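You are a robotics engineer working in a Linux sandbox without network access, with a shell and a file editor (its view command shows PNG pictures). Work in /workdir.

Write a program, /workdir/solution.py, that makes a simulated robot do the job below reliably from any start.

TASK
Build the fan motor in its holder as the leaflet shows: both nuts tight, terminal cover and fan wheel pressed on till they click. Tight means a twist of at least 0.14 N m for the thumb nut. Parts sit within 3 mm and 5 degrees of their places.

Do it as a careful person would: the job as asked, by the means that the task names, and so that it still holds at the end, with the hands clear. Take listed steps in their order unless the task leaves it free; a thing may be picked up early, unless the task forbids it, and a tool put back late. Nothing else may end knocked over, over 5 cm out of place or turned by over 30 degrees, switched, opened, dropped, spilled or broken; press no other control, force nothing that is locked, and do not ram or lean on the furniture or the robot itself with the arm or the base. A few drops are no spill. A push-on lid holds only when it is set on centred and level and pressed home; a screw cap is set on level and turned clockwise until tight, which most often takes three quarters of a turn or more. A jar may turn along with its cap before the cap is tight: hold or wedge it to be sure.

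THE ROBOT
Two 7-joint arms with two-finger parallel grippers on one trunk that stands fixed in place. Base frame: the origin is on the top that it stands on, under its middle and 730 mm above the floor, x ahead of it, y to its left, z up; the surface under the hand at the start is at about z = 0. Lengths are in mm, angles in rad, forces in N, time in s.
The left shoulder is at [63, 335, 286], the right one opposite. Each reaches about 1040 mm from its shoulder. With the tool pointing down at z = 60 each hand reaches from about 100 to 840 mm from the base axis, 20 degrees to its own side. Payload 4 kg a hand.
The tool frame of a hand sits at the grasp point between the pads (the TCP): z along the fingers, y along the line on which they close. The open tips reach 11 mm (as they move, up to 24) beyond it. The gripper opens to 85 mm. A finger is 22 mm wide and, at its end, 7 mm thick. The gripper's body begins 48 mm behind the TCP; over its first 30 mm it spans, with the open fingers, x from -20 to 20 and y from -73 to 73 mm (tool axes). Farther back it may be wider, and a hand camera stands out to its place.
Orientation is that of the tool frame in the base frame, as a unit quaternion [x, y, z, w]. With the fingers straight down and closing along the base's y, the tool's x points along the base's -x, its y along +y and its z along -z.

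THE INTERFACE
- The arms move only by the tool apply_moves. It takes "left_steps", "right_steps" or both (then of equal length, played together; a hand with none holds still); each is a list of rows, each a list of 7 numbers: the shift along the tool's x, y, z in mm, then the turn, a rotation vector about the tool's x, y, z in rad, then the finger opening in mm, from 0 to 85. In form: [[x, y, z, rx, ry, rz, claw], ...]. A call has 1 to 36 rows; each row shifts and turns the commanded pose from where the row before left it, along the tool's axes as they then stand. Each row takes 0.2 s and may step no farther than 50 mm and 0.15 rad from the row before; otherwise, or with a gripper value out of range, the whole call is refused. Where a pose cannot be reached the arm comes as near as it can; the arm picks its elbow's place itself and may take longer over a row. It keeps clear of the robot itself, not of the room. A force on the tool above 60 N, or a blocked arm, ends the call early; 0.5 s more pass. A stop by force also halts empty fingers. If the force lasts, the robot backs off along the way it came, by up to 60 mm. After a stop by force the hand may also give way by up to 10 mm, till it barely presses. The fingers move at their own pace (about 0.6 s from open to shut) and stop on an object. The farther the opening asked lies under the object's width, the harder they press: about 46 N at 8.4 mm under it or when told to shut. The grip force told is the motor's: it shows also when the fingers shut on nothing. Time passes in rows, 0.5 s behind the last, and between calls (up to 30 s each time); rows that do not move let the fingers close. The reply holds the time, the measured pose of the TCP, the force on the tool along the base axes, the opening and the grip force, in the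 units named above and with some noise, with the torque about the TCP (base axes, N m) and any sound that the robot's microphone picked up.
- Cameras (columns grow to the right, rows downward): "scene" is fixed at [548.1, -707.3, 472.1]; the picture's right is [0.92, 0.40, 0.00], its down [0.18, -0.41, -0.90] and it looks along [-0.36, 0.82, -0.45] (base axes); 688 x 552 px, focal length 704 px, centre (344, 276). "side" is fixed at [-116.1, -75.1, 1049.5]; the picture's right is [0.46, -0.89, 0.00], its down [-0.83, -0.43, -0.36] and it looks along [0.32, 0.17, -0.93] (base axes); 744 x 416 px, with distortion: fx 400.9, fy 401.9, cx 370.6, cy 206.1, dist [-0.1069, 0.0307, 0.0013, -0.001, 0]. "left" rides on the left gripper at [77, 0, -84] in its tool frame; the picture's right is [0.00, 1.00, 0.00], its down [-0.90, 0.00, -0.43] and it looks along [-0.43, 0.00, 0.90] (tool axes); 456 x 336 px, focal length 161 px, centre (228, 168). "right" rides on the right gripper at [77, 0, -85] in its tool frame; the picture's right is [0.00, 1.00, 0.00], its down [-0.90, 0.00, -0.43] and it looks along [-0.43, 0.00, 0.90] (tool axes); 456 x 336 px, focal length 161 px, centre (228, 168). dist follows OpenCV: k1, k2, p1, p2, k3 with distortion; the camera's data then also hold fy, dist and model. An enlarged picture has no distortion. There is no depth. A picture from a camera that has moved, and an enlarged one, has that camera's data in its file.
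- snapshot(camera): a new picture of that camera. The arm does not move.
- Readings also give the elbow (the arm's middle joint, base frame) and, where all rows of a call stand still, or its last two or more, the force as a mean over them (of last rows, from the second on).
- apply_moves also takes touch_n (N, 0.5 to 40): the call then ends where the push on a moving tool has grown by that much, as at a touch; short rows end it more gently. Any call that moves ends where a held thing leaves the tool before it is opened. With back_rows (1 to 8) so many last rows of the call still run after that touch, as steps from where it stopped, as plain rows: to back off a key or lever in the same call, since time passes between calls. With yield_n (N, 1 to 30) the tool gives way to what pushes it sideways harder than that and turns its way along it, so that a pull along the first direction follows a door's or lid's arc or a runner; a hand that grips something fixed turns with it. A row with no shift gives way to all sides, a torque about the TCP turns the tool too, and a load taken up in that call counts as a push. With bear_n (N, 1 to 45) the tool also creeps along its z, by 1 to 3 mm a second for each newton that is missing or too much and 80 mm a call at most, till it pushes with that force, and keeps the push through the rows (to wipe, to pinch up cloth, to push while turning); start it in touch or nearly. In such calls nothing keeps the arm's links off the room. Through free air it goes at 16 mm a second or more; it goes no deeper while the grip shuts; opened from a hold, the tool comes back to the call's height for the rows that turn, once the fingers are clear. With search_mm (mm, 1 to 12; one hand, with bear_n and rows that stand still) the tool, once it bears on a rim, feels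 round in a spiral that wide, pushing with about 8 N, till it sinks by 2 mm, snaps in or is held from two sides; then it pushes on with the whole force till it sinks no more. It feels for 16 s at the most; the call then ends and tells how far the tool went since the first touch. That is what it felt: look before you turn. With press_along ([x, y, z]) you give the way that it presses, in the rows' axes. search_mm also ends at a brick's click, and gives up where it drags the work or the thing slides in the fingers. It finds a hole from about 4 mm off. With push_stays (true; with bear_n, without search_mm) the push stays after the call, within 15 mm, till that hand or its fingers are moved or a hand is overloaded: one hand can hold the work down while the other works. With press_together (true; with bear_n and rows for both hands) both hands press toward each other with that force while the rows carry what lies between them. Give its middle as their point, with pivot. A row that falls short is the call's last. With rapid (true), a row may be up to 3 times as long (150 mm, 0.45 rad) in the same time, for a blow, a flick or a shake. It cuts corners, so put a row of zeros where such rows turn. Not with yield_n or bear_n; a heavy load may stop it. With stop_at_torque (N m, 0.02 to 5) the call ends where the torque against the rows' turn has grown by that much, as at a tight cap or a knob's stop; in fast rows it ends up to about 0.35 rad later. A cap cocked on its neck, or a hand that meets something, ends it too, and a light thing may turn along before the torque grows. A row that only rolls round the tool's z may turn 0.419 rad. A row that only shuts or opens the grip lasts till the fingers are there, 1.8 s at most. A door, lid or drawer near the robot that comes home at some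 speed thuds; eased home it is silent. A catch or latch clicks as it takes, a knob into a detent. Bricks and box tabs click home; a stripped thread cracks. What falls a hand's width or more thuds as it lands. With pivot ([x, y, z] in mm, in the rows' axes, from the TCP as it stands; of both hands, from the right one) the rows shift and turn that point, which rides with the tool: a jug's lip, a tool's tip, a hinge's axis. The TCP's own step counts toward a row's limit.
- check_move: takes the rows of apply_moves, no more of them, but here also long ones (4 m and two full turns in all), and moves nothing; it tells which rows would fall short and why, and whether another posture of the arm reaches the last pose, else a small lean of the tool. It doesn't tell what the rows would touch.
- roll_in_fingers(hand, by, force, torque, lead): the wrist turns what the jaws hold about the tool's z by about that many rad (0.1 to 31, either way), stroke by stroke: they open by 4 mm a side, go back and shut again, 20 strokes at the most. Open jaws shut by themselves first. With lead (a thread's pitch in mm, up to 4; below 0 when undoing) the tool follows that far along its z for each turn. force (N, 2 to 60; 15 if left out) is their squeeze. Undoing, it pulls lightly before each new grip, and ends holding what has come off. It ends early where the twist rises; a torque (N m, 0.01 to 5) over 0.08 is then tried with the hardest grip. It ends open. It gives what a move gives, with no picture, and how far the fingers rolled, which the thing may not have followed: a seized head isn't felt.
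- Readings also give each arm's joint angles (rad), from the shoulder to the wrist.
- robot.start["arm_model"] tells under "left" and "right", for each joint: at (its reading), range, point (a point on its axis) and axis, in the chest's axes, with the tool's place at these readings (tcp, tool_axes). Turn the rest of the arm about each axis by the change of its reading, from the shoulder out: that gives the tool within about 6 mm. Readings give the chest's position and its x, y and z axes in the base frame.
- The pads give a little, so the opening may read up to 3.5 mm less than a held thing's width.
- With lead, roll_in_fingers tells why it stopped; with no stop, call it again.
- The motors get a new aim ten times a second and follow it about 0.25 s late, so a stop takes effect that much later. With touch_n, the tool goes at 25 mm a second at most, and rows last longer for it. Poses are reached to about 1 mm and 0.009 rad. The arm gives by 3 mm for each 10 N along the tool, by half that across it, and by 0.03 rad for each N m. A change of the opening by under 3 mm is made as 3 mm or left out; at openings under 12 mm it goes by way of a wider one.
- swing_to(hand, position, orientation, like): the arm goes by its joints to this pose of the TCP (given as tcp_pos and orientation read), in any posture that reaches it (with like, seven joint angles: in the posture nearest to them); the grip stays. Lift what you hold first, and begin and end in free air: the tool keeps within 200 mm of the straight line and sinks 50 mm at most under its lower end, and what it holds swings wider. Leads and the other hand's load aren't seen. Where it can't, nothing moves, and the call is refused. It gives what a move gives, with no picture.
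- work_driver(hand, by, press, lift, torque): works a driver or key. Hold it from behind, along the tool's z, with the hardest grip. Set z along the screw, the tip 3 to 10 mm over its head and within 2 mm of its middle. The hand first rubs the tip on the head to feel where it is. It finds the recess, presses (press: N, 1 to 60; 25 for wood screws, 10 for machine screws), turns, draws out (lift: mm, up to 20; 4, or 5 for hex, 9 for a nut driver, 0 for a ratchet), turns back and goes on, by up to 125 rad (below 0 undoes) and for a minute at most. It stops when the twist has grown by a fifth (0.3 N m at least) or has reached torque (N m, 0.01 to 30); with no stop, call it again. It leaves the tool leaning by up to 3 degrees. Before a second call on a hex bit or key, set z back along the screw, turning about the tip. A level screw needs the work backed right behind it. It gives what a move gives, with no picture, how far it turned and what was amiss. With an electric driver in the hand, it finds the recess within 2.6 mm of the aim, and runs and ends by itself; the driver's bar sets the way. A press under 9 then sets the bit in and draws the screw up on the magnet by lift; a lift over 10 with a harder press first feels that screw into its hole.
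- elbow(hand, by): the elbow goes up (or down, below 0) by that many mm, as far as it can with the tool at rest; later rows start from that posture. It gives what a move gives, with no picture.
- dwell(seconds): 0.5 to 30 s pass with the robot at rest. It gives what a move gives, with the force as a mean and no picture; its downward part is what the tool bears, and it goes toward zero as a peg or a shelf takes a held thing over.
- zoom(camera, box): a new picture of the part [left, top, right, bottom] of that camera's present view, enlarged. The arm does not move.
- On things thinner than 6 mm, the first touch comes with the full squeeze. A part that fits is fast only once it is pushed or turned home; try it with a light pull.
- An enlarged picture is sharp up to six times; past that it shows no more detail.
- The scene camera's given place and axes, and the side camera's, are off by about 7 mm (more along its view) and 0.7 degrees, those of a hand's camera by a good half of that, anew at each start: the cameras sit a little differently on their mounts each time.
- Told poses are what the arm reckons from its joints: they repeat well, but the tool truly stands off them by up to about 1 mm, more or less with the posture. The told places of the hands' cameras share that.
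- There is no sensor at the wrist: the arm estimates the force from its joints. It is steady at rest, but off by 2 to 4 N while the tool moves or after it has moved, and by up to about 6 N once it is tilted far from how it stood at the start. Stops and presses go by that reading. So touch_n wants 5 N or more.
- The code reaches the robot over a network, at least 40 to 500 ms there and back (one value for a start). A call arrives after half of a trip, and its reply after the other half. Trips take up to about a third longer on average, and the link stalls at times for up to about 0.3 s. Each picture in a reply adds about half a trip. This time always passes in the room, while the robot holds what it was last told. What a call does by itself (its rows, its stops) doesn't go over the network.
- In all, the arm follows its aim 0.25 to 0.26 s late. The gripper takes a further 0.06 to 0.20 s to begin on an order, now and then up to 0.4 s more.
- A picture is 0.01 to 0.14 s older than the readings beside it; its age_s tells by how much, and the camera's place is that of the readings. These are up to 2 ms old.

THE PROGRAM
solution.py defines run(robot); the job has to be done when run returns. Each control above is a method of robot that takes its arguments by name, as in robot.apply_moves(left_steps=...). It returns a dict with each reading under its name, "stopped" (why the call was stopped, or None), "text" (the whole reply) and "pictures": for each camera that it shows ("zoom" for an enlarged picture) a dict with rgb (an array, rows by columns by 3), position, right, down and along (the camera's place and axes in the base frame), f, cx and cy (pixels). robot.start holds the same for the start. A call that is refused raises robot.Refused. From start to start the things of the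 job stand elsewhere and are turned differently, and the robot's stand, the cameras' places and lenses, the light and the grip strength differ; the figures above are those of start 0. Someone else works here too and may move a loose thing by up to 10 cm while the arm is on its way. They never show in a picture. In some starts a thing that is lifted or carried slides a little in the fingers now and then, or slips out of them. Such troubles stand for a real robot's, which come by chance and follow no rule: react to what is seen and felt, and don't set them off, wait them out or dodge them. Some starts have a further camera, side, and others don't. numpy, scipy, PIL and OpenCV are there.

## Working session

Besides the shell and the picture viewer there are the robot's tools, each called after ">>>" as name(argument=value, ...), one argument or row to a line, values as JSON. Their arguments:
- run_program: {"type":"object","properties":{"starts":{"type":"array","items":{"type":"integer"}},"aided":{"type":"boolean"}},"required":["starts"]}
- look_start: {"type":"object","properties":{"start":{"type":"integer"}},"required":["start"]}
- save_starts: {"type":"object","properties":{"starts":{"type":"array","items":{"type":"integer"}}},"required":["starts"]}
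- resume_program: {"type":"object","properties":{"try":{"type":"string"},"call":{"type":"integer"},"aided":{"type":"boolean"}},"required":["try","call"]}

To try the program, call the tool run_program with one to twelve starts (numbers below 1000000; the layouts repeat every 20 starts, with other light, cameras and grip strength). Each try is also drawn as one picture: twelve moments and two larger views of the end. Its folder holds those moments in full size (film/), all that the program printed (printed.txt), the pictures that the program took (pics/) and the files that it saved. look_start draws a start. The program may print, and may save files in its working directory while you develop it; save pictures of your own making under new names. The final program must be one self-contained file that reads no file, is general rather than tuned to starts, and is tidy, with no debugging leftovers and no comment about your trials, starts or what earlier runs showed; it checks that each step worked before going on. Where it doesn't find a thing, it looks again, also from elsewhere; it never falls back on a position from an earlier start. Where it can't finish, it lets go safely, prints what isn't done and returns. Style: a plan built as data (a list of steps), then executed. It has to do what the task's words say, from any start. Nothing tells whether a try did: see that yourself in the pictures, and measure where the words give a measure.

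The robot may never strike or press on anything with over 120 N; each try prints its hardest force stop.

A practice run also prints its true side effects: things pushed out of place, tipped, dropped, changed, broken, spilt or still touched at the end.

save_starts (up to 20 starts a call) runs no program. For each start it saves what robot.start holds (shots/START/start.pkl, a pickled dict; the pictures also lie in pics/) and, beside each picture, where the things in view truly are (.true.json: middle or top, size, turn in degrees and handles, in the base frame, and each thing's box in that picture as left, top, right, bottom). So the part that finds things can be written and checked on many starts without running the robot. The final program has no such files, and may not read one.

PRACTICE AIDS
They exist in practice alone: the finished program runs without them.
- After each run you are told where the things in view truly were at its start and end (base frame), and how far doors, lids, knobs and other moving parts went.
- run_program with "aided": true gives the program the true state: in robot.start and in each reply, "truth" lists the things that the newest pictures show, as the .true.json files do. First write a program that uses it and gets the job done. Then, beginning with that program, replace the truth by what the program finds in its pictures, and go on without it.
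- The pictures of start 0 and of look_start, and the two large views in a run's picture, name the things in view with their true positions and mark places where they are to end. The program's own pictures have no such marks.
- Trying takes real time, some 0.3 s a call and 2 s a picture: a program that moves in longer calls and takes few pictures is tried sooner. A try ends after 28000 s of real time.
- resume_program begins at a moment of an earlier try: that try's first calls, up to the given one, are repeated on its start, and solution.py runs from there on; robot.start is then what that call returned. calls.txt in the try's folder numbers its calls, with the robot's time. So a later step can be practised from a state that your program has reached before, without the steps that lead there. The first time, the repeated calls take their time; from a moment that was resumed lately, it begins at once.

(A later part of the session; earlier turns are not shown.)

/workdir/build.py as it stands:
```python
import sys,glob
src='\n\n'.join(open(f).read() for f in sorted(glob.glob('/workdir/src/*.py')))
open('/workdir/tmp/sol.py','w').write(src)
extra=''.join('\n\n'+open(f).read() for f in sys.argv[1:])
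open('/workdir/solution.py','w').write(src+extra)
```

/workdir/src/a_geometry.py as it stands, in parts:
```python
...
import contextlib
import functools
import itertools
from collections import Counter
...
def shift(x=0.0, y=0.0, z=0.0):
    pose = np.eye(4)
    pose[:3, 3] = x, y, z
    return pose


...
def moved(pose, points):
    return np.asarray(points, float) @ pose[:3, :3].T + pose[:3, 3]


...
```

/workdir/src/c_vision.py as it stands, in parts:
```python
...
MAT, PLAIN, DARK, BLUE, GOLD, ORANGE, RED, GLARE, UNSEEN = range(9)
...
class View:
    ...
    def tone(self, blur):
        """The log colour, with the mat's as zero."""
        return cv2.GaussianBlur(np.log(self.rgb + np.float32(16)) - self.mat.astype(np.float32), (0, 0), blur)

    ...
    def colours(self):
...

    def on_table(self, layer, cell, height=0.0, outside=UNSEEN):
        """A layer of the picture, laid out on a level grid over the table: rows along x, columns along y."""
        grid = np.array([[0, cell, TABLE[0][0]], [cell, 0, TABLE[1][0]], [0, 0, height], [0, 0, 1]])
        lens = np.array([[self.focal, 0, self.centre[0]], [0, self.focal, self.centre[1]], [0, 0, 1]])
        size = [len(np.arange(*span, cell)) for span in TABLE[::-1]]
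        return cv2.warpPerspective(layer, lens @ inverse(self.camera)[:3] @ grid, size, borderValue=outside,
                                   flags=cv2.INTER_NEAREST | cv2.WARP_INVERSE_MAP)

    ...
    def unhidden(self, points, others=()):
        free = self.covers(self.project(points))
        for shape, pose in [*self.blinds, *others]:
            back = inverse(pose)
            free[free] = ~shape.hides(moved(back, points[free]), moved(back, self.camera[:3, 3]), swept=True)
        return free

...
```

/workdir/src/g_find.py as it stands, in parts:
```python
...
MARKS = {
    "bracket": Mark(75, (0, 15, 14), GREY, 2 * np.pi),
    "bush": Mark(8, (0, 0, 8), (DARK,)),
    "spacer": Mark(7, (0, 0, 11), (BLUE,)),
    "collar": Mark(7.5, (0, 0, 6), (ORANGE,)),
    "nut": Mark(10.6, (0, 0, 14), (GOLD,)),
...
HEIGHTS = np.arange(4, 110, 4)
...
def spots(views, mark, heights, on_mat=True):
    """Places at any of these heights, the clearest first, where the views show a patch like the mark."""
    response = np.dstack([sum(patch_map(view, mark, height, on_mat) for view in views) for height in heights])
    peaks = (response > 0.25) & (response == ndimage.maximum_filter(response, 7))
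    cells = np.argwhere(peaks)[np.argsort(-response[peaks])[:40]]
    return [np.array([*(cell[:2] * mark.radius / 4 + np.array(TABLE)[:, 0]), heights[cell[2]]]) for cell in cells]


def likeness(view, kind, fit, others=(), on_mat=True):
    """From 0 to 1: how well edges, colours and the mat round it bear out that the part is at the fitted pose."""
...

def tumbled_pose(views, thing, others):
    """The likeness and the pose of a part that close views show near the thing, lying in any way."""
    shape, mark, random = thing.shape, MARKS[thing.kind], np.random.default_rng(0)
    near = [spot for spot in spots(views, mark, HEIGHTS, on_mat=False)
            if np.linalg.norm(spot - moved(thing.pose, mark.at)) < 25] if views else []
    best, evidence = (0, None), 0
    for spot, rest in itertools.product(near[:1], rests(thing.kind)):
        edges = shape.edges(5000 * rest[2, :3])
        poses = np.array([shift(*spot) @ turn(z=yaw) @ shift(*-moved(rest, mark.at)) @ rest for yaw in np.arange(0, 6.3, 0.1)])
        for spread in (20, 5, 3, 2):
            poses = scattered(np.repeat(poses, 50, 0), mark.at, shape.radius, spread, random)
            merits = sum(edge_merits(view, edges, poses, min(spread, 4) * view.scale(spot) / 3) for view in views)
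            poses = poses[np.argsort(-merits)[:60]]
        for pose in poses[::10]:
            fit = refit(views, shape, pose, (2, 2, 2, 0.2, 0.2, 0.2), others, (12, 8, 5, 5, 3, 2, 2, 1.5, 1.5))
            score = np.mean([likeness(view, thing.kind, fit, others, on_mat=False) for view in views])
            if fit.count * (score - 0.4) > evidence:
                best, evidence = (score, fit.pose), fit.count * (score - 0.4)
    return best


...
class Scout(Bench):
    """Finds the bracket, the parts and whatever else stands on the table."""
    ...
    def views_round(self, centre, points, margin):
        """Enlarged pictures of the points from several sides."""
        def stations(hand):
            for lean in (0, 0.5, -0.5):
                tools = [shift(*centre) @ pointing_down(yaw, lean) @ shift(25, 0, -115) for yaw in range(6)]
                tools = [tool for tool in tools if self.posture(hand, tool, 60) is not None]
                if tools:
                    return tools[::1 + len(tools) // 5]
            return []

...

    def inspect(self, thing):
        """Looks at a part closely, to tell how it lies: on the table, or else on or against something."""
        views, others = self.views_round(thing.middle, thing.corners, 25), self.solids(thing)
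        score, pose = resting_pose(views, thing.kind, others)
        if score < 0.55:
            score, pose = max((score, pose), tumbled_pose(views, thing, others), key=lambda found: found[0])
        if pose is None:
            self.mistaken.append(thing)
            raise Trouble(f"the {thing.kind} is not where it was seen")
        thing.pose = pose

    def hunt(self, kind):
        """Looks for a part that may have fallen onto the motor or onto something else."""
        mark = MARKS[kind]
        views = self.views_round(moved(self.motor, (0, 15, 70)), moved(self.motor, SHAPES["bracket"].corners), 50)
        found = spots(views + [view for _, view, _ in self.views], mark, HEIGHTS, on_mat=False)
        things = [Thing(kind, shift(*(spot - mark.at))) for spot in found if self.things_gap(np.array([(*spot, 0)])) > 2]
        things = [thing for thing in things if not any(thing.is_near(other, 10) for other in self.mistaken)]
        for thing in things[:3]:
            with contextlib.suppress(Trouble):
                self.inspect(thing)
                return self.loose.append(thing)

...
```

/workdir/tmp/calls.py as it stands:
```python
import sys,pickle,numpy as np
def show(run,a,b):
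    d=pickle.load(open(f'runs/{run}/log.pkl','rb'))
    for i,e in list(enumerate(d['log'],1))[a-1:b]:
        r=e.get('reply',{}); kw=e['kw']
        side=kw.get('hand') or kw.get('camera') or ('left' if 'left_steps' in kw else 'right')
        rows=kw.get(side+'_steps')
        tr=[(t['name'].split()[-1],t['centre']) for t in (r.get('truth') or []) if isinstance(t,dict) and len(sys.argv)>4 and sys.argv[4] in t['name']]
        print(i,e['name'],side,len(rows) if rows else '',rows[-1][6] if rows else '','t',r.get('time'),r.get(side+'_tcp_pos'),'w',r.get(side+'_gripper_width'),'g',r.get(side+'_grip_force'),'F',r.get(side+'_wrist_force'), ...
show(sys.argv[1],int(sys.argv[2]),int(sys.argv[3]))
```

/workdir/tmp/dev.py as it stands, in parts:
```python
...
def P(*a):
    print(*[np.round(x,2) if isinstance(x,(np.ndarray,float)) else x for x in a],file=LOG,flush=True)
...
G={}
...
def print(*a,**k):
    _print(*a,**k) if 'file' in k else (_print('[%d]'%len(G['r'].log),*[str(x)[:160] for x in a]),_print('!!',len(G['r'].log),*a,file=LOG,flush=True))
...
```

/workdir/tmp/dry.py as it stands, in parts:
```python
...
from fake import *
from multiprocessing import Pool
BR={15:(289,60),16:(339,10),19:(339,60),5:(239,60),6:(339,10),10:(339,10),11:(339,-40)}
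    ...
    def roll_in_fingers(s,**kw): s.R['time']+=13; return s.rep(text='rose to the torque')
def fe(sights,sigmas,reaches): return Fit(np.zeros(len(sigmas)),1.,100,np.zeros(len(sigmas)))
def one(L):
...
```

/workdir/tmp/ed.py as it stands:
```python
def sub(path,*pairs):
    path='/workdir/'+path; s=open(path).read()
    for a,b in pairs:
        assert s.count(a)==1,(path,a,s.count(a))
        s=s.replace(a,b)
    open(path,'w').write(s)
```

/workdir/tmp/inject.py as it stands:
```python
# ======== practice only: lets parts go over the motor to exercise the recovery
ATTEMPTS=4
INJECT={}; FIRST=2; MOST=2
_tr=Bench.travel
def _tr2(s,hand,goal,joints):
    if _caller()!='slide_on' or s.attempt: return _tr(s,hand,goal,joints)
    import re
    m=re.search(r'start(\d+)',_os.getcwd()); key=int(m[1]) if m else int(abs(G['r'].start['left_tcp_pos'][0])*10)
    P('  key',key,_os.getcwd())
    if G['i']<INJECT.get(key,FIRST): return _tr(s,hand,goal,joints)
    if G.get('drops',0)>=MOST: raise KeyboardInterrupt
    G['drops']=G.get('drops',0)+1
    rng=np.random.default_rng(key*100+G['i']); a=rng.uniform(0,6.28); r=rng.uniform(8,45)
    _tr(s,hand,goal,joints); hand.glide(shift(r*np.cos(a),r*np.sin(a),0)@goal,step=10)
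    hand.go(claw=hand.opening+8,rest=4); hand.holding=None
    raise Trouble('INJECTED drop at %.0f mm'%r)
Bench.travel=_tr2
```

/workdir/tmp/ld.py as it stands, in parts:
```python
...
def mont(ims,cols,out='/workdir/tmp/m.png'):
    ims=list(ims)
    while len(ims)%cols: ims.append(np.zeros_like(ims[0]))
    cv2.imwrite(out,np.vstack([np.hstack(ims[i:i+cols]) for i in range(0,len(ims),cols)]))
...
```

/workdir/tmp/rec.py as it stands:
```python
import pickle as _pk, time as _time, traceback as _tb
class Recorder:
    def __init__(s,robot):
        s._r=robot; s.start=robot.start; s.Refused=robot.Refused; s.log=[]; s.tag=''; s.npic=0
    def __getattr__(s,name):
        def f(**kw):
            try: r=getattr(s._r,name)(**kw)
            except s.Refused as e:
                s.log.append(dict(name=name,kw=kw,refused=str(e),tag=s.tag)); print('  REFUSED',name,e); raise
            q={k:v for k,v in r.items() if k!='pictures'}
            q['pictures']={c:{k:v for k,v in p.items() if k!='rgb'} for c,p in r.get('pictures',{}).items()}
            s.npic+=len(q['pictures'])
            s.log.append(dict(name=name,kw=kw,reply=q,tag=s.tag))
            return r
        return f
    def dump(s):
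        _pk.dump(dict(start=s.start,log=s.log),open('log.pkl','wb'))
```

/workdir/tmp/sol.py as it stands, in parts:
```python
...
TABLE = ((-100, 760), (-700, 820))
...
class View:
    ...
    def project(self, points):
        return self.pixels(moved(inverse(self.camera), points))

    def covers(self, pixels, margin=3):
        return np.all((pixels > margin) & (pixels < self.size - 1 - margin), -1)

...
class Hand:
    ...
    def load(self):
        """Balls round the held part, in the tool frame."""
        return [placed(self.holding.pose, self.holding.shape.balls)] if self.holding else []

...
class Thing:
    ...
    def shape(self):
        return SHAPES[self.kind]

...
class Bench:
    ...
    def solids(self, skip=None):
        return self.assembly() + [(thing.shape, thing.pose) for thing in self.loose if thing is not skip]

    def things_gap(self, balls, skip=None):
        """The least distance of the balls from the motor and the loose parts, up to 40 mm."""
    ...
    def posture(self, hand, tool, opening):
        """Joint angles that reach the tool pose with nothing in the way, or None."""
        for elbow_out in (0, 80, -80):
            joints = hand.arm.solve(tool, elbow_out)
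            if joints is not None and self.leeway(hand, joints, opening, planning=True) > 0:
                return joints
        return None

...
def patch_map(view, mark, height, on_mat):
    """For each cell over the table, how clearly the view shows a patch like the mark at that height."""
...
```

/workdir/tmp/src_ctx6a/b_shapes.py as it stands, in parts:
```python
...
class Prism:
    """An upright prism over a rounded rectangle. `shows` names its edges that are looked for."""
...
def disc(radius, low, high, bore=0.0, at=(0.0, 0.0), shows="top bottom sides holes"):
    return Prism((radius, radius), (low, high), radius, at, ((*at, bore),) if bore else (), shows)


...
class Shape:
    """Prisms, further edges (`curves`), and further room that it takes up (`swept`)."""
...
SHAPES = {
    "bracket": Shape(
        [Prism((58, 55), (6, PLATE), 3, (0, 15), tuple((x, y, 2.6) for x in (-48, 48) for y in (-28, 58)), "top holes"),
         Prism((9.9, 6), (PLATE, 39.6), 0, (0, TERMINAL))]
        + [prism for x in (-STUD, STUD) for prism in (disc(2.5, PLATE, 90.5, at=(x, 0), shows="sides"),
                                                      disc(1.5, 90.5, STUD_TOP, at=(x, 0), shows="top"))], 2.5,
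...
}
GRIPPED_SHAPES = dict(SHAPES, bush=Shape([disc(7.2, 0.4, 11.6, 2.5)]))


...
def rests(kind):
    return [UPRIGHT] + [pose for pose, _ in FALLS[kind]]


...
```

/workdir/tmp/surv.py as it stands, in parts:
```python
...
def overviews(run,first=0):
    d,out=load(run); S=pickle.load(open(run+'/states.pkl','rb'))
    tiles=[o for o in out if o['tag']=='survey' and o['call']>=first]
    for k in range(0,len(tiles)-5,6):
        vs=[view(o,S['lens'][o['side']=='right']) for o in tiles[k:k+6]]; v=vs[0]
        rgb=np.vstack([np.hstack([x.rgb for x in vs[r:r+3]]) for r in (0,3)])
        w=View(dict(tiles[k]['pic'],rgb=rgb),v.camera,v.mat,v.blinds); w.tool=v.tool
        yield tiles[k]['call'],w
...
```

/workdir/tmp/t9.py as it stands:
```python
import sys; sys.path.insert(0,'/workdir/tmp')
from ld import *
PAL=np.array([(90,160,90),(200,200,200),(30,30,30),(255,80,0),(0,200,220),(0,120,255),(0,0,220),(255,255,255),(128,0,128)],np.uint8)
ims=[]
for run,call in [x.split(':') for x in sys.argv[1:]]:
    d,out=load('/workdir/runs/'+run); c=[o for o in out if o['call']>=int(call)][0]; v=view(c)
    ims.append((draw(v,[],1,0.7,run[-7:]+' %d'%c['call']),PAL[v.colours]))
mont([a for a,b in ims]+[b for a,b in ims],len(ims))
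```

```bash
cd /workdir; sed -i 's/^from multiprocessing import Pool/from multiprocessing import Pool\nfrom ld import tilt, heading/; s/,1.,100,np.zeros(len(sigmas)))/,1.,100)/' tmp/dry.py; cat tmp/dry.py | sed -n 12,60p; timeout 500 python tmp/dry.py 0 3 2>&1 | tail -5
```

```text
def fe(sights,sigmas,reaches): return Fit(np.zeros(len(sigmas)),1.,100)
def one(L):
    T=ld.truth(L); b=[P for k,P in T if k=='bracket']
    if not b and L not in BR: return f'{L} no bracket'
    motor=b[0] if b else standing(*BR[L],-np.pi/2)
    runs=glob.glob(f'/workdir/runs/00[89]_start{L}')
    start=pickle.load(open(f'/workdir/shots/{L}/start.pkl','rb'))
    sol.fit_edges=fe; sol.likeness=lambda *a,**k:1.; sol.search_edges=lambda v,e,poses,b: min(poses,key=lambda p:distance(p,np.mean(poses,0))) if len(poses)==225 or len(poses)==441 else poses[2] if len(poses)<1000 else poses[5*132+3*11+5]
    sol.Hand.grips=property(lambda h: h.holding is not None or getattr(h,'_g',0)>0)
    out=[]
    def fb(s,step):
        s.look_round(); s.motor=motor
        for h in reversed(s.hands): s.calibrate(h)
    def fp(s,step=None):
        if s.fitted or s.loose: return
        s.loose=[Thing(k,P@shift(x=-3.6*(k=='fan'))) for k,P in T if k!='bracket']
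        if s.missing: out.append(f'missing {dict(s.missing)}')
        if 0:
            d,o=ld.load(runs[0]); s.views=[]
            for x in o:
                if x['tag']=='survey':
                    h=s.hands[x['side']=='right']; q=np.array(x['R'][h.side+'_joint angles']); ot=s.other(h)
                    s.views.append((h,ld.view(x),np.vstack([MAST_BALLS,h.arm.column,*h.arm.links(q)[1:],ot.arm.balls(tuple(x['R'][ot.side+'_joint angles']))])))
            s.map_clutter(); np.save(f'/workdir/tmp/dry/cl{L}.npy',(s.clutter<-3).sum(2))
    pk=sol.Carrier.__dict__.get('_pk') or sol.Carrier.pick; sol.Carrier._pk=pk
    def pick(s,g):
        out.append(f"{g.thing.kind[:3]}{g.hand.side[0].upper()}"+(f"{180-np.degrees(tilt(g.tool)):.0f}" if tilt(g.tool)<3.1 else '')+('*' if g.goal[2,3]<5 else '')+('E' if g.grip.cost else ''))
        h=g.hand; go=h.go
        def go2(*a,**k):
            r=go(*a,**k)
            if k.get('claw')==g.grip.width-g.grip.squeeze: h._g=1; h.readings[h.side+'_gripper_width']=g.grip.width
            return r
        h.go=go2
        try: pk(s,g)
        finally: del h.go; h._g=0
    sol.Scout.find_bracket=fb; sol.Scout.find_parts=fp; sol.Carrier.pick=pick
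    sol.Builder.height_on_motor=lambda s,h,k,p,hi: 0.; sol.Scout.inspect=lambda s,t: None
    r=F2(start); t=time.time(); buf=io.StringIO()
    with contextlib.redirect_stdout(buf): sol.run(r)
    msg=list(dict.fromkeys(buf.getvalue().strip().split('\n')))
    return f"{L} t={r.R['time']:.0f} cpu={time.time()-t:.0f} "+' '.join(out)+' '+' / '.join(m[:90] for m in msg[:4])
if __name__=='__main__':
    for x in Pool(2).imap(one,[int(a) for a in sys.argv[1:]] or range(20)): print(x,flush=True)
0 t=792 cpu=16 busR busR briL32* briR staL rotL spaL spaL23* spaL colL strL nutL nutL covL fanR 
3 t=760 cpu=9 busL busL briR staR11 rotR spaR spaL colR strL nutR nutL covR fanR 
```

```bash
cd /workdir; sed -i 's/^INJECT=.*/INJECT={21:2,23:4,24:5}; FIRST=2; MOST=2/' tmp/inject.py; python build.py tmp/rec.py tmp/dev.py tmp/inject.py
```

```text
(no output)
```

>>> run_program(
  starts=[21,23,24],
  aided=true,
)

```text
start 21: the program ran to its end; ended at 665 s after 238 calls; force stops 0; side effects: fan bush0 is still touched; picture: runs/023_start21/film.png
truly, at the start (base frame, mm): rubber bush middle [287.0, 262.0, 6.0], turned 75.0 degrees; blue spacer middle [283.0, -208.0, 10.0], turned -159.0 degrees; rubber bush middle [396.0, 481.0, 6.0], turned 52.0 degrees; blue spacer middle [93.0, 153.0, 10.0], turned -50.0 degrees; grey bearing bridge middle [457.0, 422.0, 7.0], turned -78.0 degrees; stator middle [154.0, 471.0, 15.0], turned 147.0 degrees; rotor middle [153.0, 337.0, 38.0], turned -134.0 degrees; orange thrust collar middle [324.0, 17.0, 4.0], turned -46.0 degrees; gold bearing strap middle [270.0, 309.0, 6.0], turned -179.0 degrees; thumb nut middle [239.0, 24.0, 10.0], turned 77.0 degrees; thumb nut middle [64.0, 61.0, 10.0], turned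 -22.0 degrees; terminal cover middle [148.0, 269.0, 7.0], turned -14.0 degrees; fan wheel middle [85.0, -179.0, 24.0], turned 129.0 degrees; fan bracket middle [304.0, 160.0, 49.0], turned -90.0 degrees; door hook carton middle [589.0, 660.0, 35.0], turned -78.0 degrees; roller carton middle [589.0, 510.0, 28.0], turned -97.0 degrees
truly, at the end (base frame, mm): rubber bush middle [290.0, 186.0, 109.0], turned 74.0 degrees; blue spacer middle [283.0, -208.0, 10.0], turned -159.0 degrees; rubber bush middle [258.0, 210.0, 21.0], turned 93.0 degrees; blue spacer middle [93.0, 153.0, 10.0], turned -50.0 degrees; grey bearing bridge middle [457.0, 422.0, 7.0], turned -78.0 degrees; stator middle [154.0, 471.0, 15.0], turned 147.0 degrees; rotor middle [153.0, 337.0, 38.0], turned -134.0 degrees; orange thrust collar middle [324.0, 17.0, 4.0], turned -46.0 degrees; gold bearing strap middle [270.0, 309.0, 6.0], turned -179.0 degrees; thumb nut middle [239.0, 24.0, 10.0], turned 77.0 degrees; thumb nut middle [64.0, 61.0, 10.0], turned -22.0 degrees; terminal cover middle [148.0, 269.0, 7.0], turned -14.0 degrees; fan wheel middle [85.0, -179.0, 24.0], turned 129.0 degrees; fan bracket middle [304.0, 160.0, 49.0], turned -90.0 degrees; leaflet middle [600.0, 232.0, 133.0], turned -90.0 degrees
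[78] slide on bush: INJECTED drop at 9 mm
[238] CRASH    ~~~~~^^^^^^^
  File "solution.py", line 1824, in _name
    def _name(shape): return [n for n,s in [*SHAPES.items(),*GRIPPED_SHAPES.items()] if s is shape][0]

start 23: the program ran to its end; ended at 179 s after 78 calls; force stops 0; side effects: fan bush0 is still touched; picture: runs/023_start23/film.png
truly, at the start (base frame, mm): rubber bush middle [388.0, 167.0, 6.0], turned 176.0 degrees; blue spacer middle [206.0, -308.0, 10.0], turned 133.0 degrees; rubber bush middle [314.0, 197.0, 6.0], turned 117.0 degrees; blue spacer middle [213.0, 30.0, 10.0], turned -80.0 degrees; grey bearing bridge middle [163.0, 36.0, 7.0], turned -75.0 degrees; stator middle [191.0, 369.0, 15.0], turned 61.0 degrees; rotor middle [230.0, 184.0, 38.0], turned -152.0 degrees; orange thrust collar middle [468.0, -179.0, 4.0], turned -93.0 degrees; gold bearing strap middle [197.0, -205.0, 6.0], turned 166.0 degrees; thumb nut middle [108.0, -206.0, 10.0], turned 49.0 degrees; thumb nut middle [358.0, -343.0, 10.0], turned -27.0 degrees; terminal cover middle [278.0, -103.0, 7.0], turned -157.0 degrees; fan wheel middle [373.0, -191.0, 24.0], turned -175.0 degrees; leaflet middle [613.0, 57.0, 133.0], turned -90.0 degrees; fuse carton middle [639.0, -310.0, 18.0], turned -84.0 degrees; blue microswitch middle [418.0, -425.0, 6.0], turned -82.0 degrees
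truly, at the end (base frame, mm): rubber bush middle [339.0, 39.0, 110.0], turned 131.0 degrees; blue spacer middle [206.0, -308.0, 10.0], turned 133.0 degrees; rubber bush middle [314.0, 197.0, 6.0], turned 117.0 degrees; blue spacer middle [213.0, 30.0, 10.0], turned -80.0 degrees; grey bearing bridge middle [163.0, 36.0, 7.0], turned -75.0 degrees; stator middle [191.0, 369.0, 15.0], turned 61.0 degrees; rotor middle [230.0, 184.0, 38.0], turned -152.0 degrees; orange thrust collar middle [468.0, -179.0, 4.0], turned -93.0 degrees; gold bearing strap middle [197.0, -205.0, 6.0], turned 166.0 degrees; thumb nut middle [108.0, -206.0, 10.0], turned 49.0 degrees; thumb nut middle [358.0, -343.0, 10.0], turned -27.0 degrees; terminal cover middle [278.0, -103.0, 7.0], turned -157.0 degrees; fan wheel middle [373.0, -191.0, 24.0], turned -175.0 degrees; fan bracket middle [354.0, 10.0, 49.0], turned -90.0 degrees; leaflet middle [613.0, 57.0, 133.0], turned -90.0 degrees
[78] CRASH    ~~~~~^^^^^^^
  File "solution.py", line 1824, in _name
    def _name(shape): return [n for n,s in [*SHAPES.items(),*GRIPPED_SHAPES.items()] if s is shape][0]

start 24: the program ran to its end; ended at 188 s after 79 calls; force stops 0; side effects: fan bush0 is still touched; picture: runs/023_start24/film.png
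truly, at the start (base frame, mm): rubber bush middle [320.0, -17.0, 6.0], turned -149.0 degrees; blue spacer middle [249.0, 325.0, 10.0], turned -165.0 degrees; rubber bush middle [285.0, 303.0, 6.0], turned -173.0 degrees; blue spacer middle [179.0, -182.0, 10.0], turned -147.0 degrees; grey bearing bridge middle [172.0, 302.0, 7.0], turned -81.0 degrees; stator middle [445.0, 264.0, 15.0], turned -158.0 degrees; rotor middle [402.0, 446.0, 38.0], turned -132.0 degrees; orange thrust collar middle [269.0, -22.0, 4.0], turned 48.0 degrees; gold bearing strap middle [203.0, 121.0, 6.0], turned -20.0 degrees; thumb nut middle [234.0, 176.0, 10.0], turned 8.0 degrees; thumb nut middle [147.0, -67.0, 10.0], turned -154.0 degrees; terminal cover middle [206.0, -84.0, 7.0], turned -98.0 degrees; fan wheel middle [396.0, -197.0, 24.0], turned -76.0 degrees; fan bracket middle [354.0, 110.0, 49.0], turned -90.0 degrees; leaflet middle [640.0, 63.0, 133.0], turned -90.0 degrees; blue microswitch middle [418.0, -325.0, 6.0], turned -82.0 degrees
truly, at the end (base frame, mm): rubber bush middle [339.0, 138.0, 110.0], turned -118.0 degrees; blue spacer middle [249.0, 325.0, 10.0], turned -165.0 degrees; rubber bush middle [285.0, 303.0, 6.0], turned -173.0 degrees; blue spacer middle [179.0, -182.0, 10.0], turned -147.0 degrees; grey bearing bridge middle [172.0, 302.0, 7.0], turned -81.0 degrees; stator middle [445.0, 264.0, 15.0], turned -158.0 degrees; rotor middle [402.0, 446.0, 38.0], turned -132.0 degrees; orange thrust collar middle [269.0, -22.0, 4.0], turned 48.0 degrees; gold bearing strap middle [203.0, 121.0, 6.0], turned -20.0 degrees; thumb nut middle [234.0, 176.0, 10.0], turned 8.0 degrees; thumb nut middle [147.0, -67.0, 10.0], turned -154.0 degrees; terminal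 cover middle [206.0, -84.0, 7.0], turned -98.0 degrees; fan wheel middle [396.0, -197.0, 24.0], turned -76.0 degrees; fan bracket middle [354.0, 110.0, 49.0], turned -90.0 degrees; leaflet middle [640.0, 63.0, 133.0], turned -90.0 degrees
[79] CRASH    ~~~~~^^^^^^^
  File "solution.py", line 1824, in _name
    def _name(shape): return [n for n,s in [*SHAPES.items(),*GRIPPED_SHAPES.items()] if s is shape][0]
```

```bash
cd /workdir; python - <<'EOF'
import sys; sys.path.insert(0,'tmp')
from ed import sub
sub('tmp/dev.py',("if s is shape][0]","if s.middle is shape.middle][0]"))
EOF
cut -c1-220 runs/023_start21/trace.txt | sed -n 5,30p; python tmp/calls.py 023_start21 76 78 bush | cut -c1-200;  python tmp/calls.py 023_start21 225 226 bush | cut -c1-200
```

```text
  stock 4 strap(273,309) cover(151,267) collar(324,16) spacer(96,152) bush(290,261) nut(238,22) bridge(460,421) fan(89,-180) bush(399,479) nut(67,61) stator(156,468) rotor(156,335) spacer(284,-209)  
STEP 2 slide on bush call 65 t 171.4
  pick bush left [399. 479.   0.] lean 0 0 w 16 (0.0, 0.0) cost 0.11 call 65 
   fit pick bush pic 69 [-0.23  0.26  0.  ] [0. 0. 0.] sup 0.79 96
   fit pick bush pic 73 [0.2  0.35 0.  ] [0. 0. 0.] sup 0.59 69
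    holds 14.1 18.7
  key 21 /workdir/runs/023_start21
   > 78 _tr2 {} at [-35.2   5.3 103.7] F [-1.3  0.3 -2.6] w 22.0  thud 
!! 78 slide on bush: INJECTED drop at 9 mm
  stock 4 strap(268,307) cover(151,268) bridge(460,421) nut(238,22) collar(327,15) bush(290,261) spacer(95,152) fan(89,-180) nut(67,61) rotor(156,335) spacer(284,-209) stator(156,467) MISSING {'bush': 1}
  stock 8 nut(241,23) strap(272,309) bridge(460,421) cover(152,268) collar(326,16) bush(289,261) nut(67,61) spacer(95,152) fan(89,-180) stator(157,469) rotor(156,335) spacer(284,-209) MISSING {'bush': 1}
  stock 12 strap(269,308) nut(241,23) nut(65,60) cover(150,266) bridge(460,421) collar(325,15) spacer(95,152) bush(289,261) stator(157,469) fan(89,-180) rotor(156,335) spacer(285,-210) MISSING {'bush': 1}
  hunt bush call 180
  inspect bush calls 191 203 [526. 180.  34.] -> [524.6 185.   41.2] tilt 76  rest 0.00 tumb 0.50
  inspect bush calls 203 213 [289. 261.   6.] -> [288.3 261.2   5.8] tilt 0  rest 0.86
  inspect bush calls 213 224 [525. 185.  41.] -> [525.1 185.9  39.4] tilt 78  rest 0.00 tumb 0.50
  pick bush right [288. 261.   0.] lean 0 0 w 16 (0.0, 0.0) cost 0.99 call 224 
   fit pick bush pic 229 [0.32 0.02 0.  ] [0. 0. 0.] sup 0.81 96
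   fit pick bush pic 233 [0.11 0.34 0.  ] [0. 0. 0.] sup 0.46 62
    holds 13.6 19.3
Traceback (most recent call last):
  File "solution.py", line 1924, in run
    try: _run(robot)
         ~~~~^^^^^^^
  File "solution.py", line 1788, in run
    builder.carry_out(step)
76 swing_to left   t 199.9 [289.3, 186.1, 131.7] w 14.1 g 19.0 F [1.6, 0.8, -2.3]   [('bush', [287.0, 262.0, 6.0]), ('bush', [289.0, 186.0, 110.0])] 
77 apply_moves left 1 11.0 t 200.8 [295.3, 194.0, 131.6] w 14.1 g 18.6 F [-1.5, 0.4, -2.6]   [('bush', [287.0, 262.0, 6.0]), ('bush', [295.0, 194.0, 110.0])] 
78 apply_moves left 4 22.1 t 202.6 [295.2, 194.1, 131.6] w 22.0 g 0.1 F [-1.3, 0.3, -2.6]  thud [('bush', [287.0, 262.0, 6.0]), ('bush', [258.0, 210.0, 21.0])] 
225 apply_moves right 1 27.0 t 639.4 [400.5, -369.8, 469.7] w 27.5 g 0.0 F [-0.5, 1.6, 0.6]   [('bush', [287.0, 262.0, 6.0]), ('bush', [258.0, 210.0, 21.0])] 
226 swing_to left   t 642.9 [399.4, 370.1, 470.6] w 60.5 g 0.0 F [1.7, 0.1, -2.5]   [('bush', [287.0, 262.0, 6.0]), ('bush', [258.0, 210.0, 21.0])] 
```

```bash
cd /workdir; python tmp/calls.py 023_start21 180 203 | grep zoom | cut -c1-20 | tr '\n' ' '; python tmp/t9.py 023_start21:182 023_start21:186 023_start21:196
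```

```text
180 zoom right   t N 185 zoom left   t No 188 zoom left   t No 191 zoom left   t No 195 zoom left   t No 198 zoom left   t No 203 zoom left   t No 
```

View /workdir/tmp/m.png

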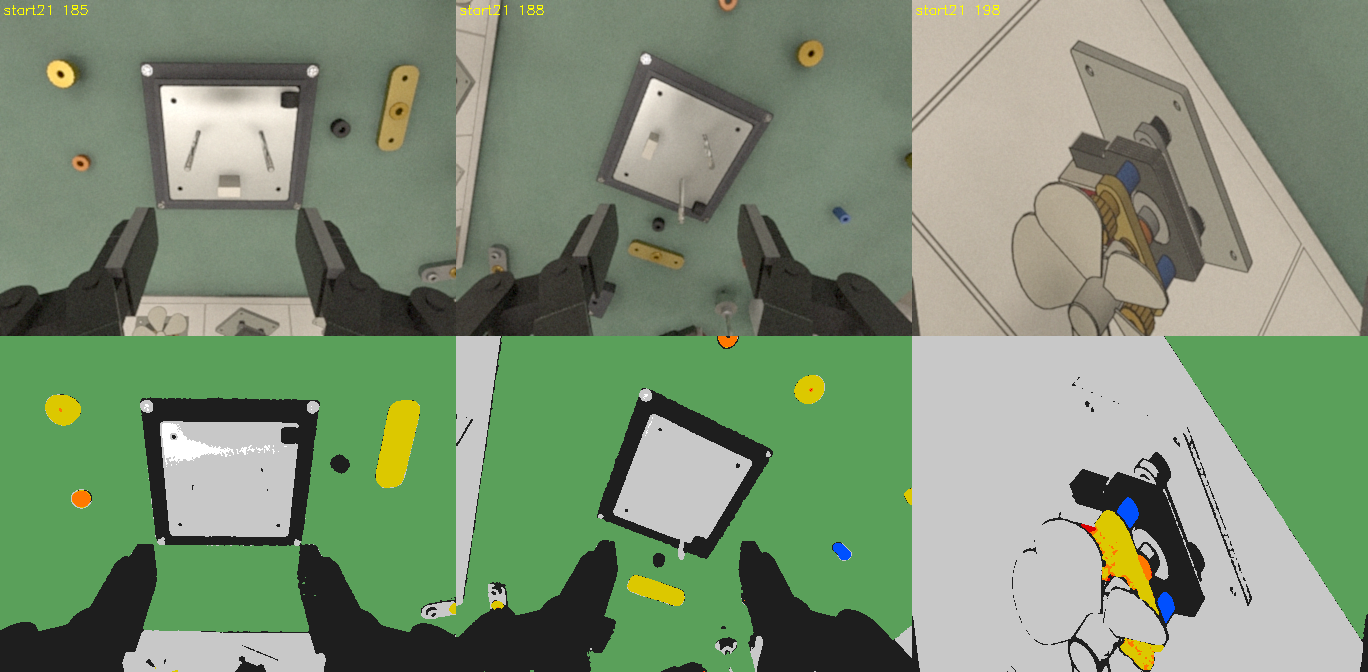

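```bash
cd /workdir; python - <<'EOF'
import sys; sys.path.insert(0,'tmp')
from ed import sub
sub('src/c_vision.py',
('''    def on_table(self, layer''','''    def without(self, colours, solids):
        """A copy of the view that leaves these colours unseen where it looks at one of the solids."""
        view, eye = copy.copy(self), self.camera[:3, 3]
        pixels = np.argwhere(np.isin(self.colours, colours))
        rays = np.column_stack([(pixels[:, ::-1] - self.centre) / self.focal, np.ones(len(pixels))]) @ self.camera[:3, :3].T
        hidden = ~self.unhidden(eye - rays * eye[2] / np.minimum(rays[:, 2:], -0.1), solids)
        view.colours = self.colours.copy()
        view.colours[tuple(pixels[hidden].T)] = UNSEEN
        return view

    def on_table(self, layer'''))
sub('src/a_geometry.py',('import functools\n','import copy\nimport functools\n'))
sub('src/b_shapes.py',
('''GRIPPED_SHAPES = dict(SHAPES, bush=Shape([disc(7.2, 0.4, 11.6, 2.5)]))
''','''GRIPPED_SHAPES = dict(SHAPES, bush=Shape([disc(7.5, 0.4, 11.6, 2.6)]))
HOLDER_RIM = Shape([Prism(half, (0, 13.5), 0, (sign * x, 15 + sign * y)) for sign in (-1, 1)
                    for half, x, y in (((10, 74), 67, 0), ((77, 10), 0, 64))])
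'''))
sub('src/g_find.py',
('''def tumbled_pose(views, thing, others):
    """The likeness and the pose of a part that close views show near the thing, lying in any way."""
    shape, mark, random = thing.shape, MARKS[thing.kind], np.random.default_rng(0)
    near = [spot for spot in spots(views, mark, HEIGHTS, on_mat=False)
            if np.linalg.norm(spot - moved(thing.pose, mark.at)) < 25] if views else []
    best, evidence = (0, None), 0
    for spot, rest in itertools.product(near[:1], rests(thing.kind)):
''','''def tumbled_pose(views, kind, spot, others):
    """The likeness and the pose of a part that close views show with its mark at the spot, lying in any way."""
    shape, mark, random = SHAPES[kind], MARKS[kind], np.random.default_rng(0)
    best, evidence = (0, None), 0
    for rest in rests(kind):
'''),
('likeness(view, thing.kind, fit, others, on_mat=False) for','likeness(view, kind, fit, others, on_mat=False) for'),
('''                tools = [tool for tool in tools if self.posture(hand, tool, 60) is not None]
                if tools:
                    return tools[::1 + len(tools) // 5]
''','''                tools = [tool for tool in tools if self.posture(hand, tool, 60) is not None]
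                if tools:
                    return tools
'''),
('''        if score < 0.55:
            score, pose = max((score, pose), tumbled_pose(views, thing, others), key=lambda found: found[0])
''','''        if score < 0.55 and len(views) > 1:
            near = [spot for spot in self.stray_spots(views, thing.kind, thing)
                    if np.linalg.norm(spot - moved(thing.pose, MARKS[thing.kind].at)) < 25]
            found = [tumbled_pose(views, thing.kind, spot, others) for spot in near[:1]]
            score, pose = max([(score, pose), *found], key=lambda entry: entry[0])
'''),
('''    def inspect(self, thing):''','''    def stray_spots(self, views, kind, skip=None):
        """Places on or close by known things where the views show the part's mark, and none of them accounts for it."""
        mark = MARKS[kind]
        alike = [(shape, pose) for shape, pose in self.solids(skip) for other in MARKS
                 if shape is SHAPES[other] and MARKS[other].colours == mark.colours]
        views = [view.without(mark.colours, alike + [(HOLDER_RIM, self.motor)] * (DARK in mark.colours)) for view in views]
        return [spot for spot in spots(views, mark, HEIGHTS, on_mat=False) if self.things_gap(np.array([(*spot, 0)]), skip) > 2]

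    def inspect(self, thing):'''),
('''        mark = MARKS[kind]
        views = self.views_round(moved(self.motor, (0, 15, 70)), moved(self.motor, SHAPES["bracket"].corners), 50)
        found = spots(views + [view for _, view, _ in self.views], mark, HEIGHTS, on_mat=False)
        things = [Thing(kind, shift(*(spot - mark.at))) for spot in found if self.things_gap(np.array([(*spot, 0)])) > 2]
''','''        views = self.views_round(moved(self.motor, (0, 15, 70)), moved(self.motor, SHAPES["bracket"].corners), 25)
        found = self.stray_spots(views + [view for _, view, _ in self.views], kind)
        things = [Thing(kind, shift(*(spot - MARKS[kind].at))) for spot in found if self.things_gap(np.array([(*spot, 0)])) < 40]
'''),
('"""Looks for a part that may have fallen onto the motor or onto something else."""','"""Looks for a part that may have fallen onto the motor, or against it or another part."""'),
('"""Places on or close by known things where the views show the part\'s mark, and none of them accounts for it."""','"""Places in space where the views show the part\'s mark and no known thing accounts for it."""'))
EOF
python build.py; cat > tmp/hunt.py <<'EOF'
# offline hunt: hunt.py RUN huntcall kind [n survey views]
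import sys,time; sys.path.insert(0,'/workdir/tmp')
from surv import *
def scout(run,call):
    S=pickle.load(open(run+'/states.pkl','rb')); st=max((pickle.loads(x) for x in S['states'].values()),key=lambda s:s['call'] if s['call']<=call else -1)
    B=Scout.__new__(Scout); B.motor=st['motor']; B.fitted=[Thing(*x) for x in st['fitted']]; B.loose=[Thing(*x) for x in st['loose']]; return B,S,st
if __name__=='__main__':
    run='/workdir/runs/'+sys.argv[1]; call=int(sys.argv[2]); kind=sys.argv[3]
    B,S,st=scout(run,call); d,out=load(run)
    vs=[v for c,v in overviews(run,st['call']) if c<=call]
    near=[view(o,S['lens'][o['side']=='right']) for o in out if o['call']>call and o['tag']==''][:int((sys.argv+[3])[4])]
    t=time.time(); print(len(vs),[(*s.round().astype(int).tolist(),round(B.things_gap(np.array([(*s,0)])))) for s in B.stray_spots(vs+near,kind)][:12],time.time()-t)
EOF
python tmp/hunt.py 023_start21 180 bush
```

```text
12 [(526, 180, 36, 40), (526, 198, 44, 40), (308, 394, 4, 40), (332, 396, 4, 40), (40, 22, 4, 37), (332, 444, 12, 40), (308, 442, 12, 40), (510, -524, 60, 40), (570, 546, 52, 40), (68, -20, 92, 40), (370, -670, 4, 40), (48, 2, 28, 40)] 4.328789234161377
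```

```bash
cd /workdir; cat > tmp/t12.py <<'EOF'
import sys,time; sys.path.insert(0,'/workdir/tmp')
from hunt import *
PAL=np.array([(90,160,90),(200,200,200),(30,30,30),(255,80,0),(0,200,220),(0,120,255),(0,0,220),(255,255,255),(128,0,128)],np.uint8)
run='/workdir/runs/023_start21'; call=180
B,S,st=scout(run,call); d,out=load(run)
vs=[v for c,v in overviews(run,st['call']) if c<=call]
near=[view(o,S['lens'][o['side']=='right']) for o in out if o['call']>call and o['tag']==''][:3]
ims=[];m=MARKS['bush']; p=np.array([258,210,21.])
for v in vs+near:
    w=v.without(m.colours,[(HOLDER_RIM,B.motor)]); r=patch_map(w,m,20,False); i=((p[:2]-np.array(TABLE)[:,0])/2).astype(int)
    print(r[i[0]-2:i[0]+3,i[1]-2:i[1]+3].max().round(2),end=' ')
    u=v.project(p).astype(int)
    if v.covers(u,40): ims.append(np.vstack([cv2.resize(x[u[1]-40:u[1]+40,u[0]-40:u[0]+40],(160,160),interpolation=cv2.INTER_NEAREST) for x in (v.rgb[:,:,::-1],PAL[w.colours])]))
mont(ims,8)
EOF
python tmp/t12.py
```

```text
0.44 0.5 -0.0 0.0 0.42 0.47 0.0 0.0 0.51 0.42 -0.0 -0.0 0.46 0.0 0.46 
```

View /workdir/tmp/m.png

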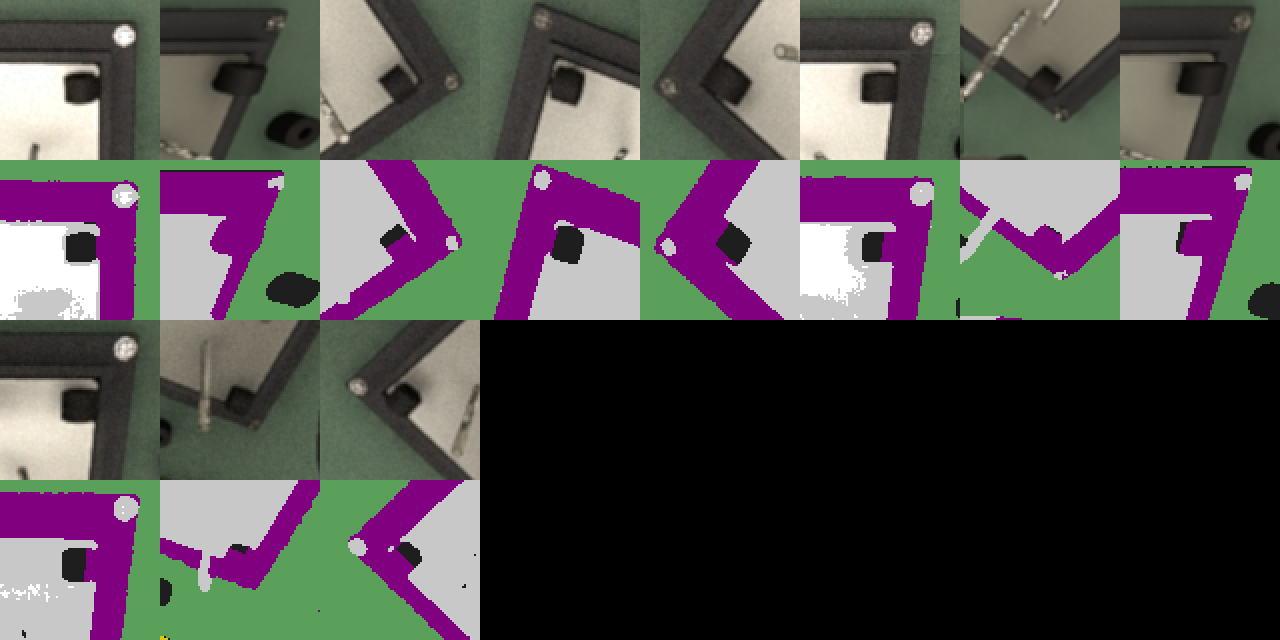

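```bash
cd /workdir; python - <<'EOF'
import sys; sys.path.insert(0,'tmp')
from ed import sub
sub('src/c_vision.py',
('''        """A copy of the view that leaves these colours unseen where it looks at one of the solids."""''',
'''        """A copy in which these colours count as unseen where it looks at one of the solids, unless much darker."""'''),
('''        hidden = ~self.unhidden(eye - rays * eye[2] / np.minimum(rays[:, 2:], -0.1), solids)
        view.colours = self.colours.copy()
        view.colours[tuple(pixels[hidden].T)] = UNSEEN
''','''        pixels = pixels[~self.unhidden(eye - rays * eye[2] / np.minimum(rays[:, 2:], -0.1), solids)]
        light = self.tone(0.7)[(*pixels.T, 1)]
        view.colours = self.colours.copy()
        if len(pixels):
            view.colours[tuple(pixels[light > np.median(light) - 0.25].T)] = UNSEEN
'''))
EOF
python build.py; python tmp/t12.py;  python tmp/hunt.py 023_start21 180 bush
```

```text
0.43 0.43 0.57 0.0 0.39 0.44 0.0 0.0 0.51 0.45 0.55 0.45 0.46 0.41 0.46 12 [(526, 180, 36, 40), (526, 198, 44, 40), (308, 394, 4, 40), (332, 396, 4, 40), (40, 22, 4, 37), (332, 446, 8, 40), (330, 438, 16, 40), (308, 442, 12, 40), (322, 382, 44, 40), (72, -18, 96, 40), (510, -524, 60, 40), (570, 546, 52, 40)] 4.48073935508728
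```

View /workdir/tmp/m.png

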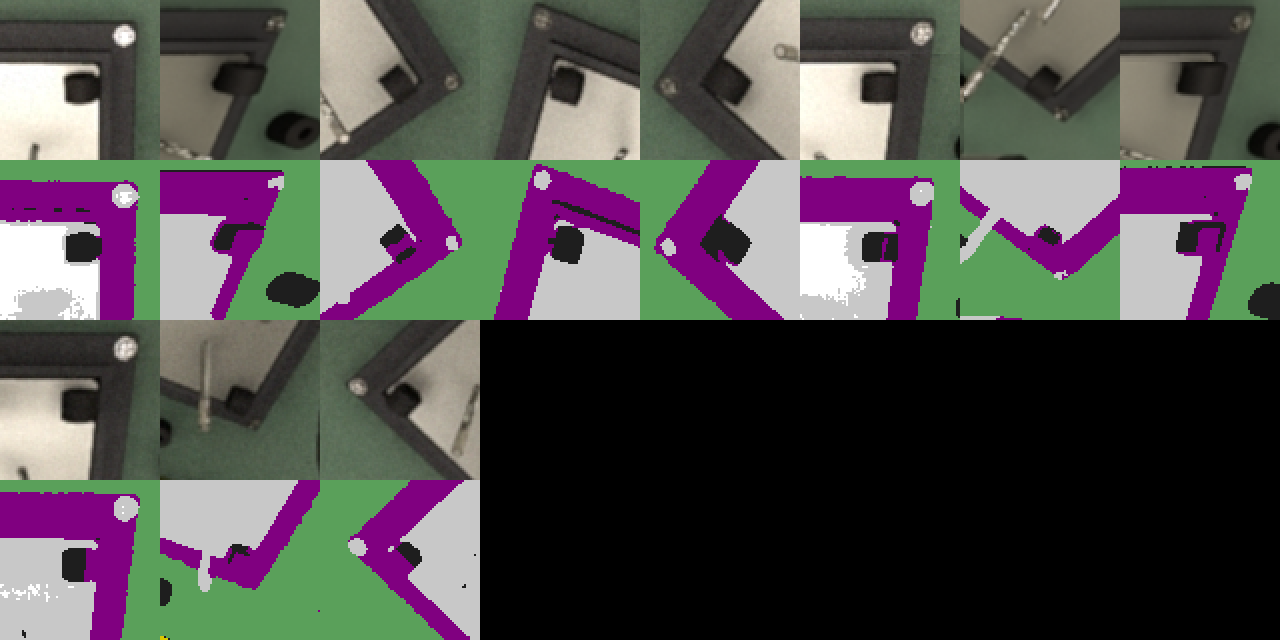

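```bash
cd /workdir; python - <<'EOF'
import sys; sys.path.insert(0,'tmp')
from ed import sub
sub('src/g_find.py',('skip) > 2]','skip) > -3]'))
s=open('tmp/inject.py').read()
s+='''
_hu3=Scout.hunt
def _hu4(s,k):
    n=len(s.loose); _hu3(s,k)
    tr=[np.array(t['centre']) for e in G['r'].log[-90:] for t in (e.get('reply',{}).get('truth') or []) if isinstance(t,dict) and k in t['name'] and 'bracket' not in t['name']]
    known=[t.middle for t in s.loose[:n]]+[moved(s.motor,t.middle) for t in s.fitted if t.kind==k]
    tr=[c for c in tr if all(np.linalg.norm(c-m)>9 for m in known)]
    P('  HUNT RESULT',s.loose[-1].middle if len(s.loose)>n else None,'true',tr[-1] if tr else None)
    if tr and (len(s.loose)==n or np.linalg.norm(s.loose[-1].middle-tr[-1])>10):
        print('HUNT MISSED',k,tr[-1]); del s.loose[n:]
        t=Thing(k,shift(*(tr[-1]-SHAPES[k].middle)))
        try: s.inspect(t); s.loose.append(t)
        except Trouble: raise KeyboardInterrupt
Scout.hunt=_hu4
'''
open('tmp/inject.py','w').write(s)
EOF
python build.py; python tmp/hunt.py 023_start21 180 bush; sed -i 's/^INJECT=.*/INJECT={21:2,23:4,24:5,36:2,37:4,38:6,39:7,40:7,41:9,42:10,43:11,44:15}; FIRST=2; MOST=3/; s/^ATTEMPTS=4/ATTEMPTS=3/' tmp/inject.py; python build.py tmp/rec.py tmp/dev.py tmp/inject.py
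```

```text
12 [(258, 210, 12, -2), (288, 262, 8, 1), (526, 180, 36, 40), (526, 198, 44, 40), (308, 394, 4, 40), (332, 396, 4, 40), (40, 22, 4, 37), (332, 446, 8, 40), (330, 438, 16, 40), (308, 442, 12, 40), (322, 382, 44, 40), (72, -18, 96, 40)] 4.311007976531982
```

>>> run_program(
  starts=[21],
  aided=true,
)

```text
start 21: the program ran to its end; ended at 1123 s after 405 calls; force stops 0; side effects: none; picture: runs/024_start21/film.png
truly, at the start (base frame, mm): rubber bush middle [287.0, 262.0, 6.0], turned 75.0 degrees; blue spacer middle [283.0, -208.0, 10.0], turned -159.0 degrees; rubber bush middle [396.0, 481.0, 6.0], turned 52.0 degrees; blue spacer middle [93.0, 153.0, 10.0], turned -50.0 degrees; grey bearing bridge middle [457.0, 422.0, 7.0], turned -78.0 degrees; stator middle [154.0, 471.0, 15.0], turned 147.0 degrees; rotor middle [153.0, 337.0, 38.0], turned -134.0 degrees; orange thrust collar middle [324.0, 17.0, 4.0], turned -46.0 degrees; gold bearing strap middle [270.0, 309.0, 6.0], turned -179.0 degrees; thumb nut middle [239.0, 24.0, 10.0], turned 77.0 degrees; thumb nut middle [64.0, 61.0, 10.0], turned -22.0 degrees; terminal cover middle [148.0, 269.0, 7.0], turned -14.0 degrees; fan wheel middle [85.0, -179.0, 24.0], turned 129.0 degrees; fan bracket middle [304.0, 160.0, 49.0], turned -90.0 degrees; door hook carton middle [589.0, 660.0, 35.0], turned -78.0 degrees; roller carton middle [589.0, 510.0, 28.0], turned -97.0 degrees
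truly, at the end (base frame, mm): rubber bush middle [287.0, 262.0, 6.0], turned 75.0 degrees; blue spacer middle [283.0, -208.0, 10.0], turned -159.0 degrees; rubber bush middle [311.0, 138.0, 21.0], turned -85.0 degrees; blue spacer middle [93.0, 153.0, 10.0], turned -50.0 degrees; grey bearing bridge middle [457.0, 422.0, 7.0], turned -78.0 degrees; stator middle [154.0, 471.0, 15.0], turned 147.0 degrees; rotor middle [153.0, 337.0, 38.0], turned -134.0 degrees; orange thrust collar middle [324.0, 17.0, 4.0], turned -46.0 degrees; gold bearing strap middle [270.0, 309.0, 6.0], turned -179.0 degrees; thumb nut middle [239.0, 24.0, 10.0], turned 77.0 degrees; thumb nut middle [64.0, 61.0, 10.0], turned -22.0 degrees; terminal cover middle [148.0, 269.0, 7.0], turned -14.0 degrees; fan wheel middle [85.0, -179.0, 24.0], turned 129.0 degrees; leaflet middle [578.0, -480.0, 133.0], turned -90.0 degrees
[78] slide on bush: INJECTED drop at 9 mm
[238] slide on bush: the bush is out of reach
[403] slide on bush: the bush is out of reach
[403] slide on bush failed 3 times. Not done: slide on bush, slide on bush, slide on bridge, slide on stator, slide on rotor, slide on spacer, slide on spacer, slide on collar, slide on strap, slide on nut,
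```

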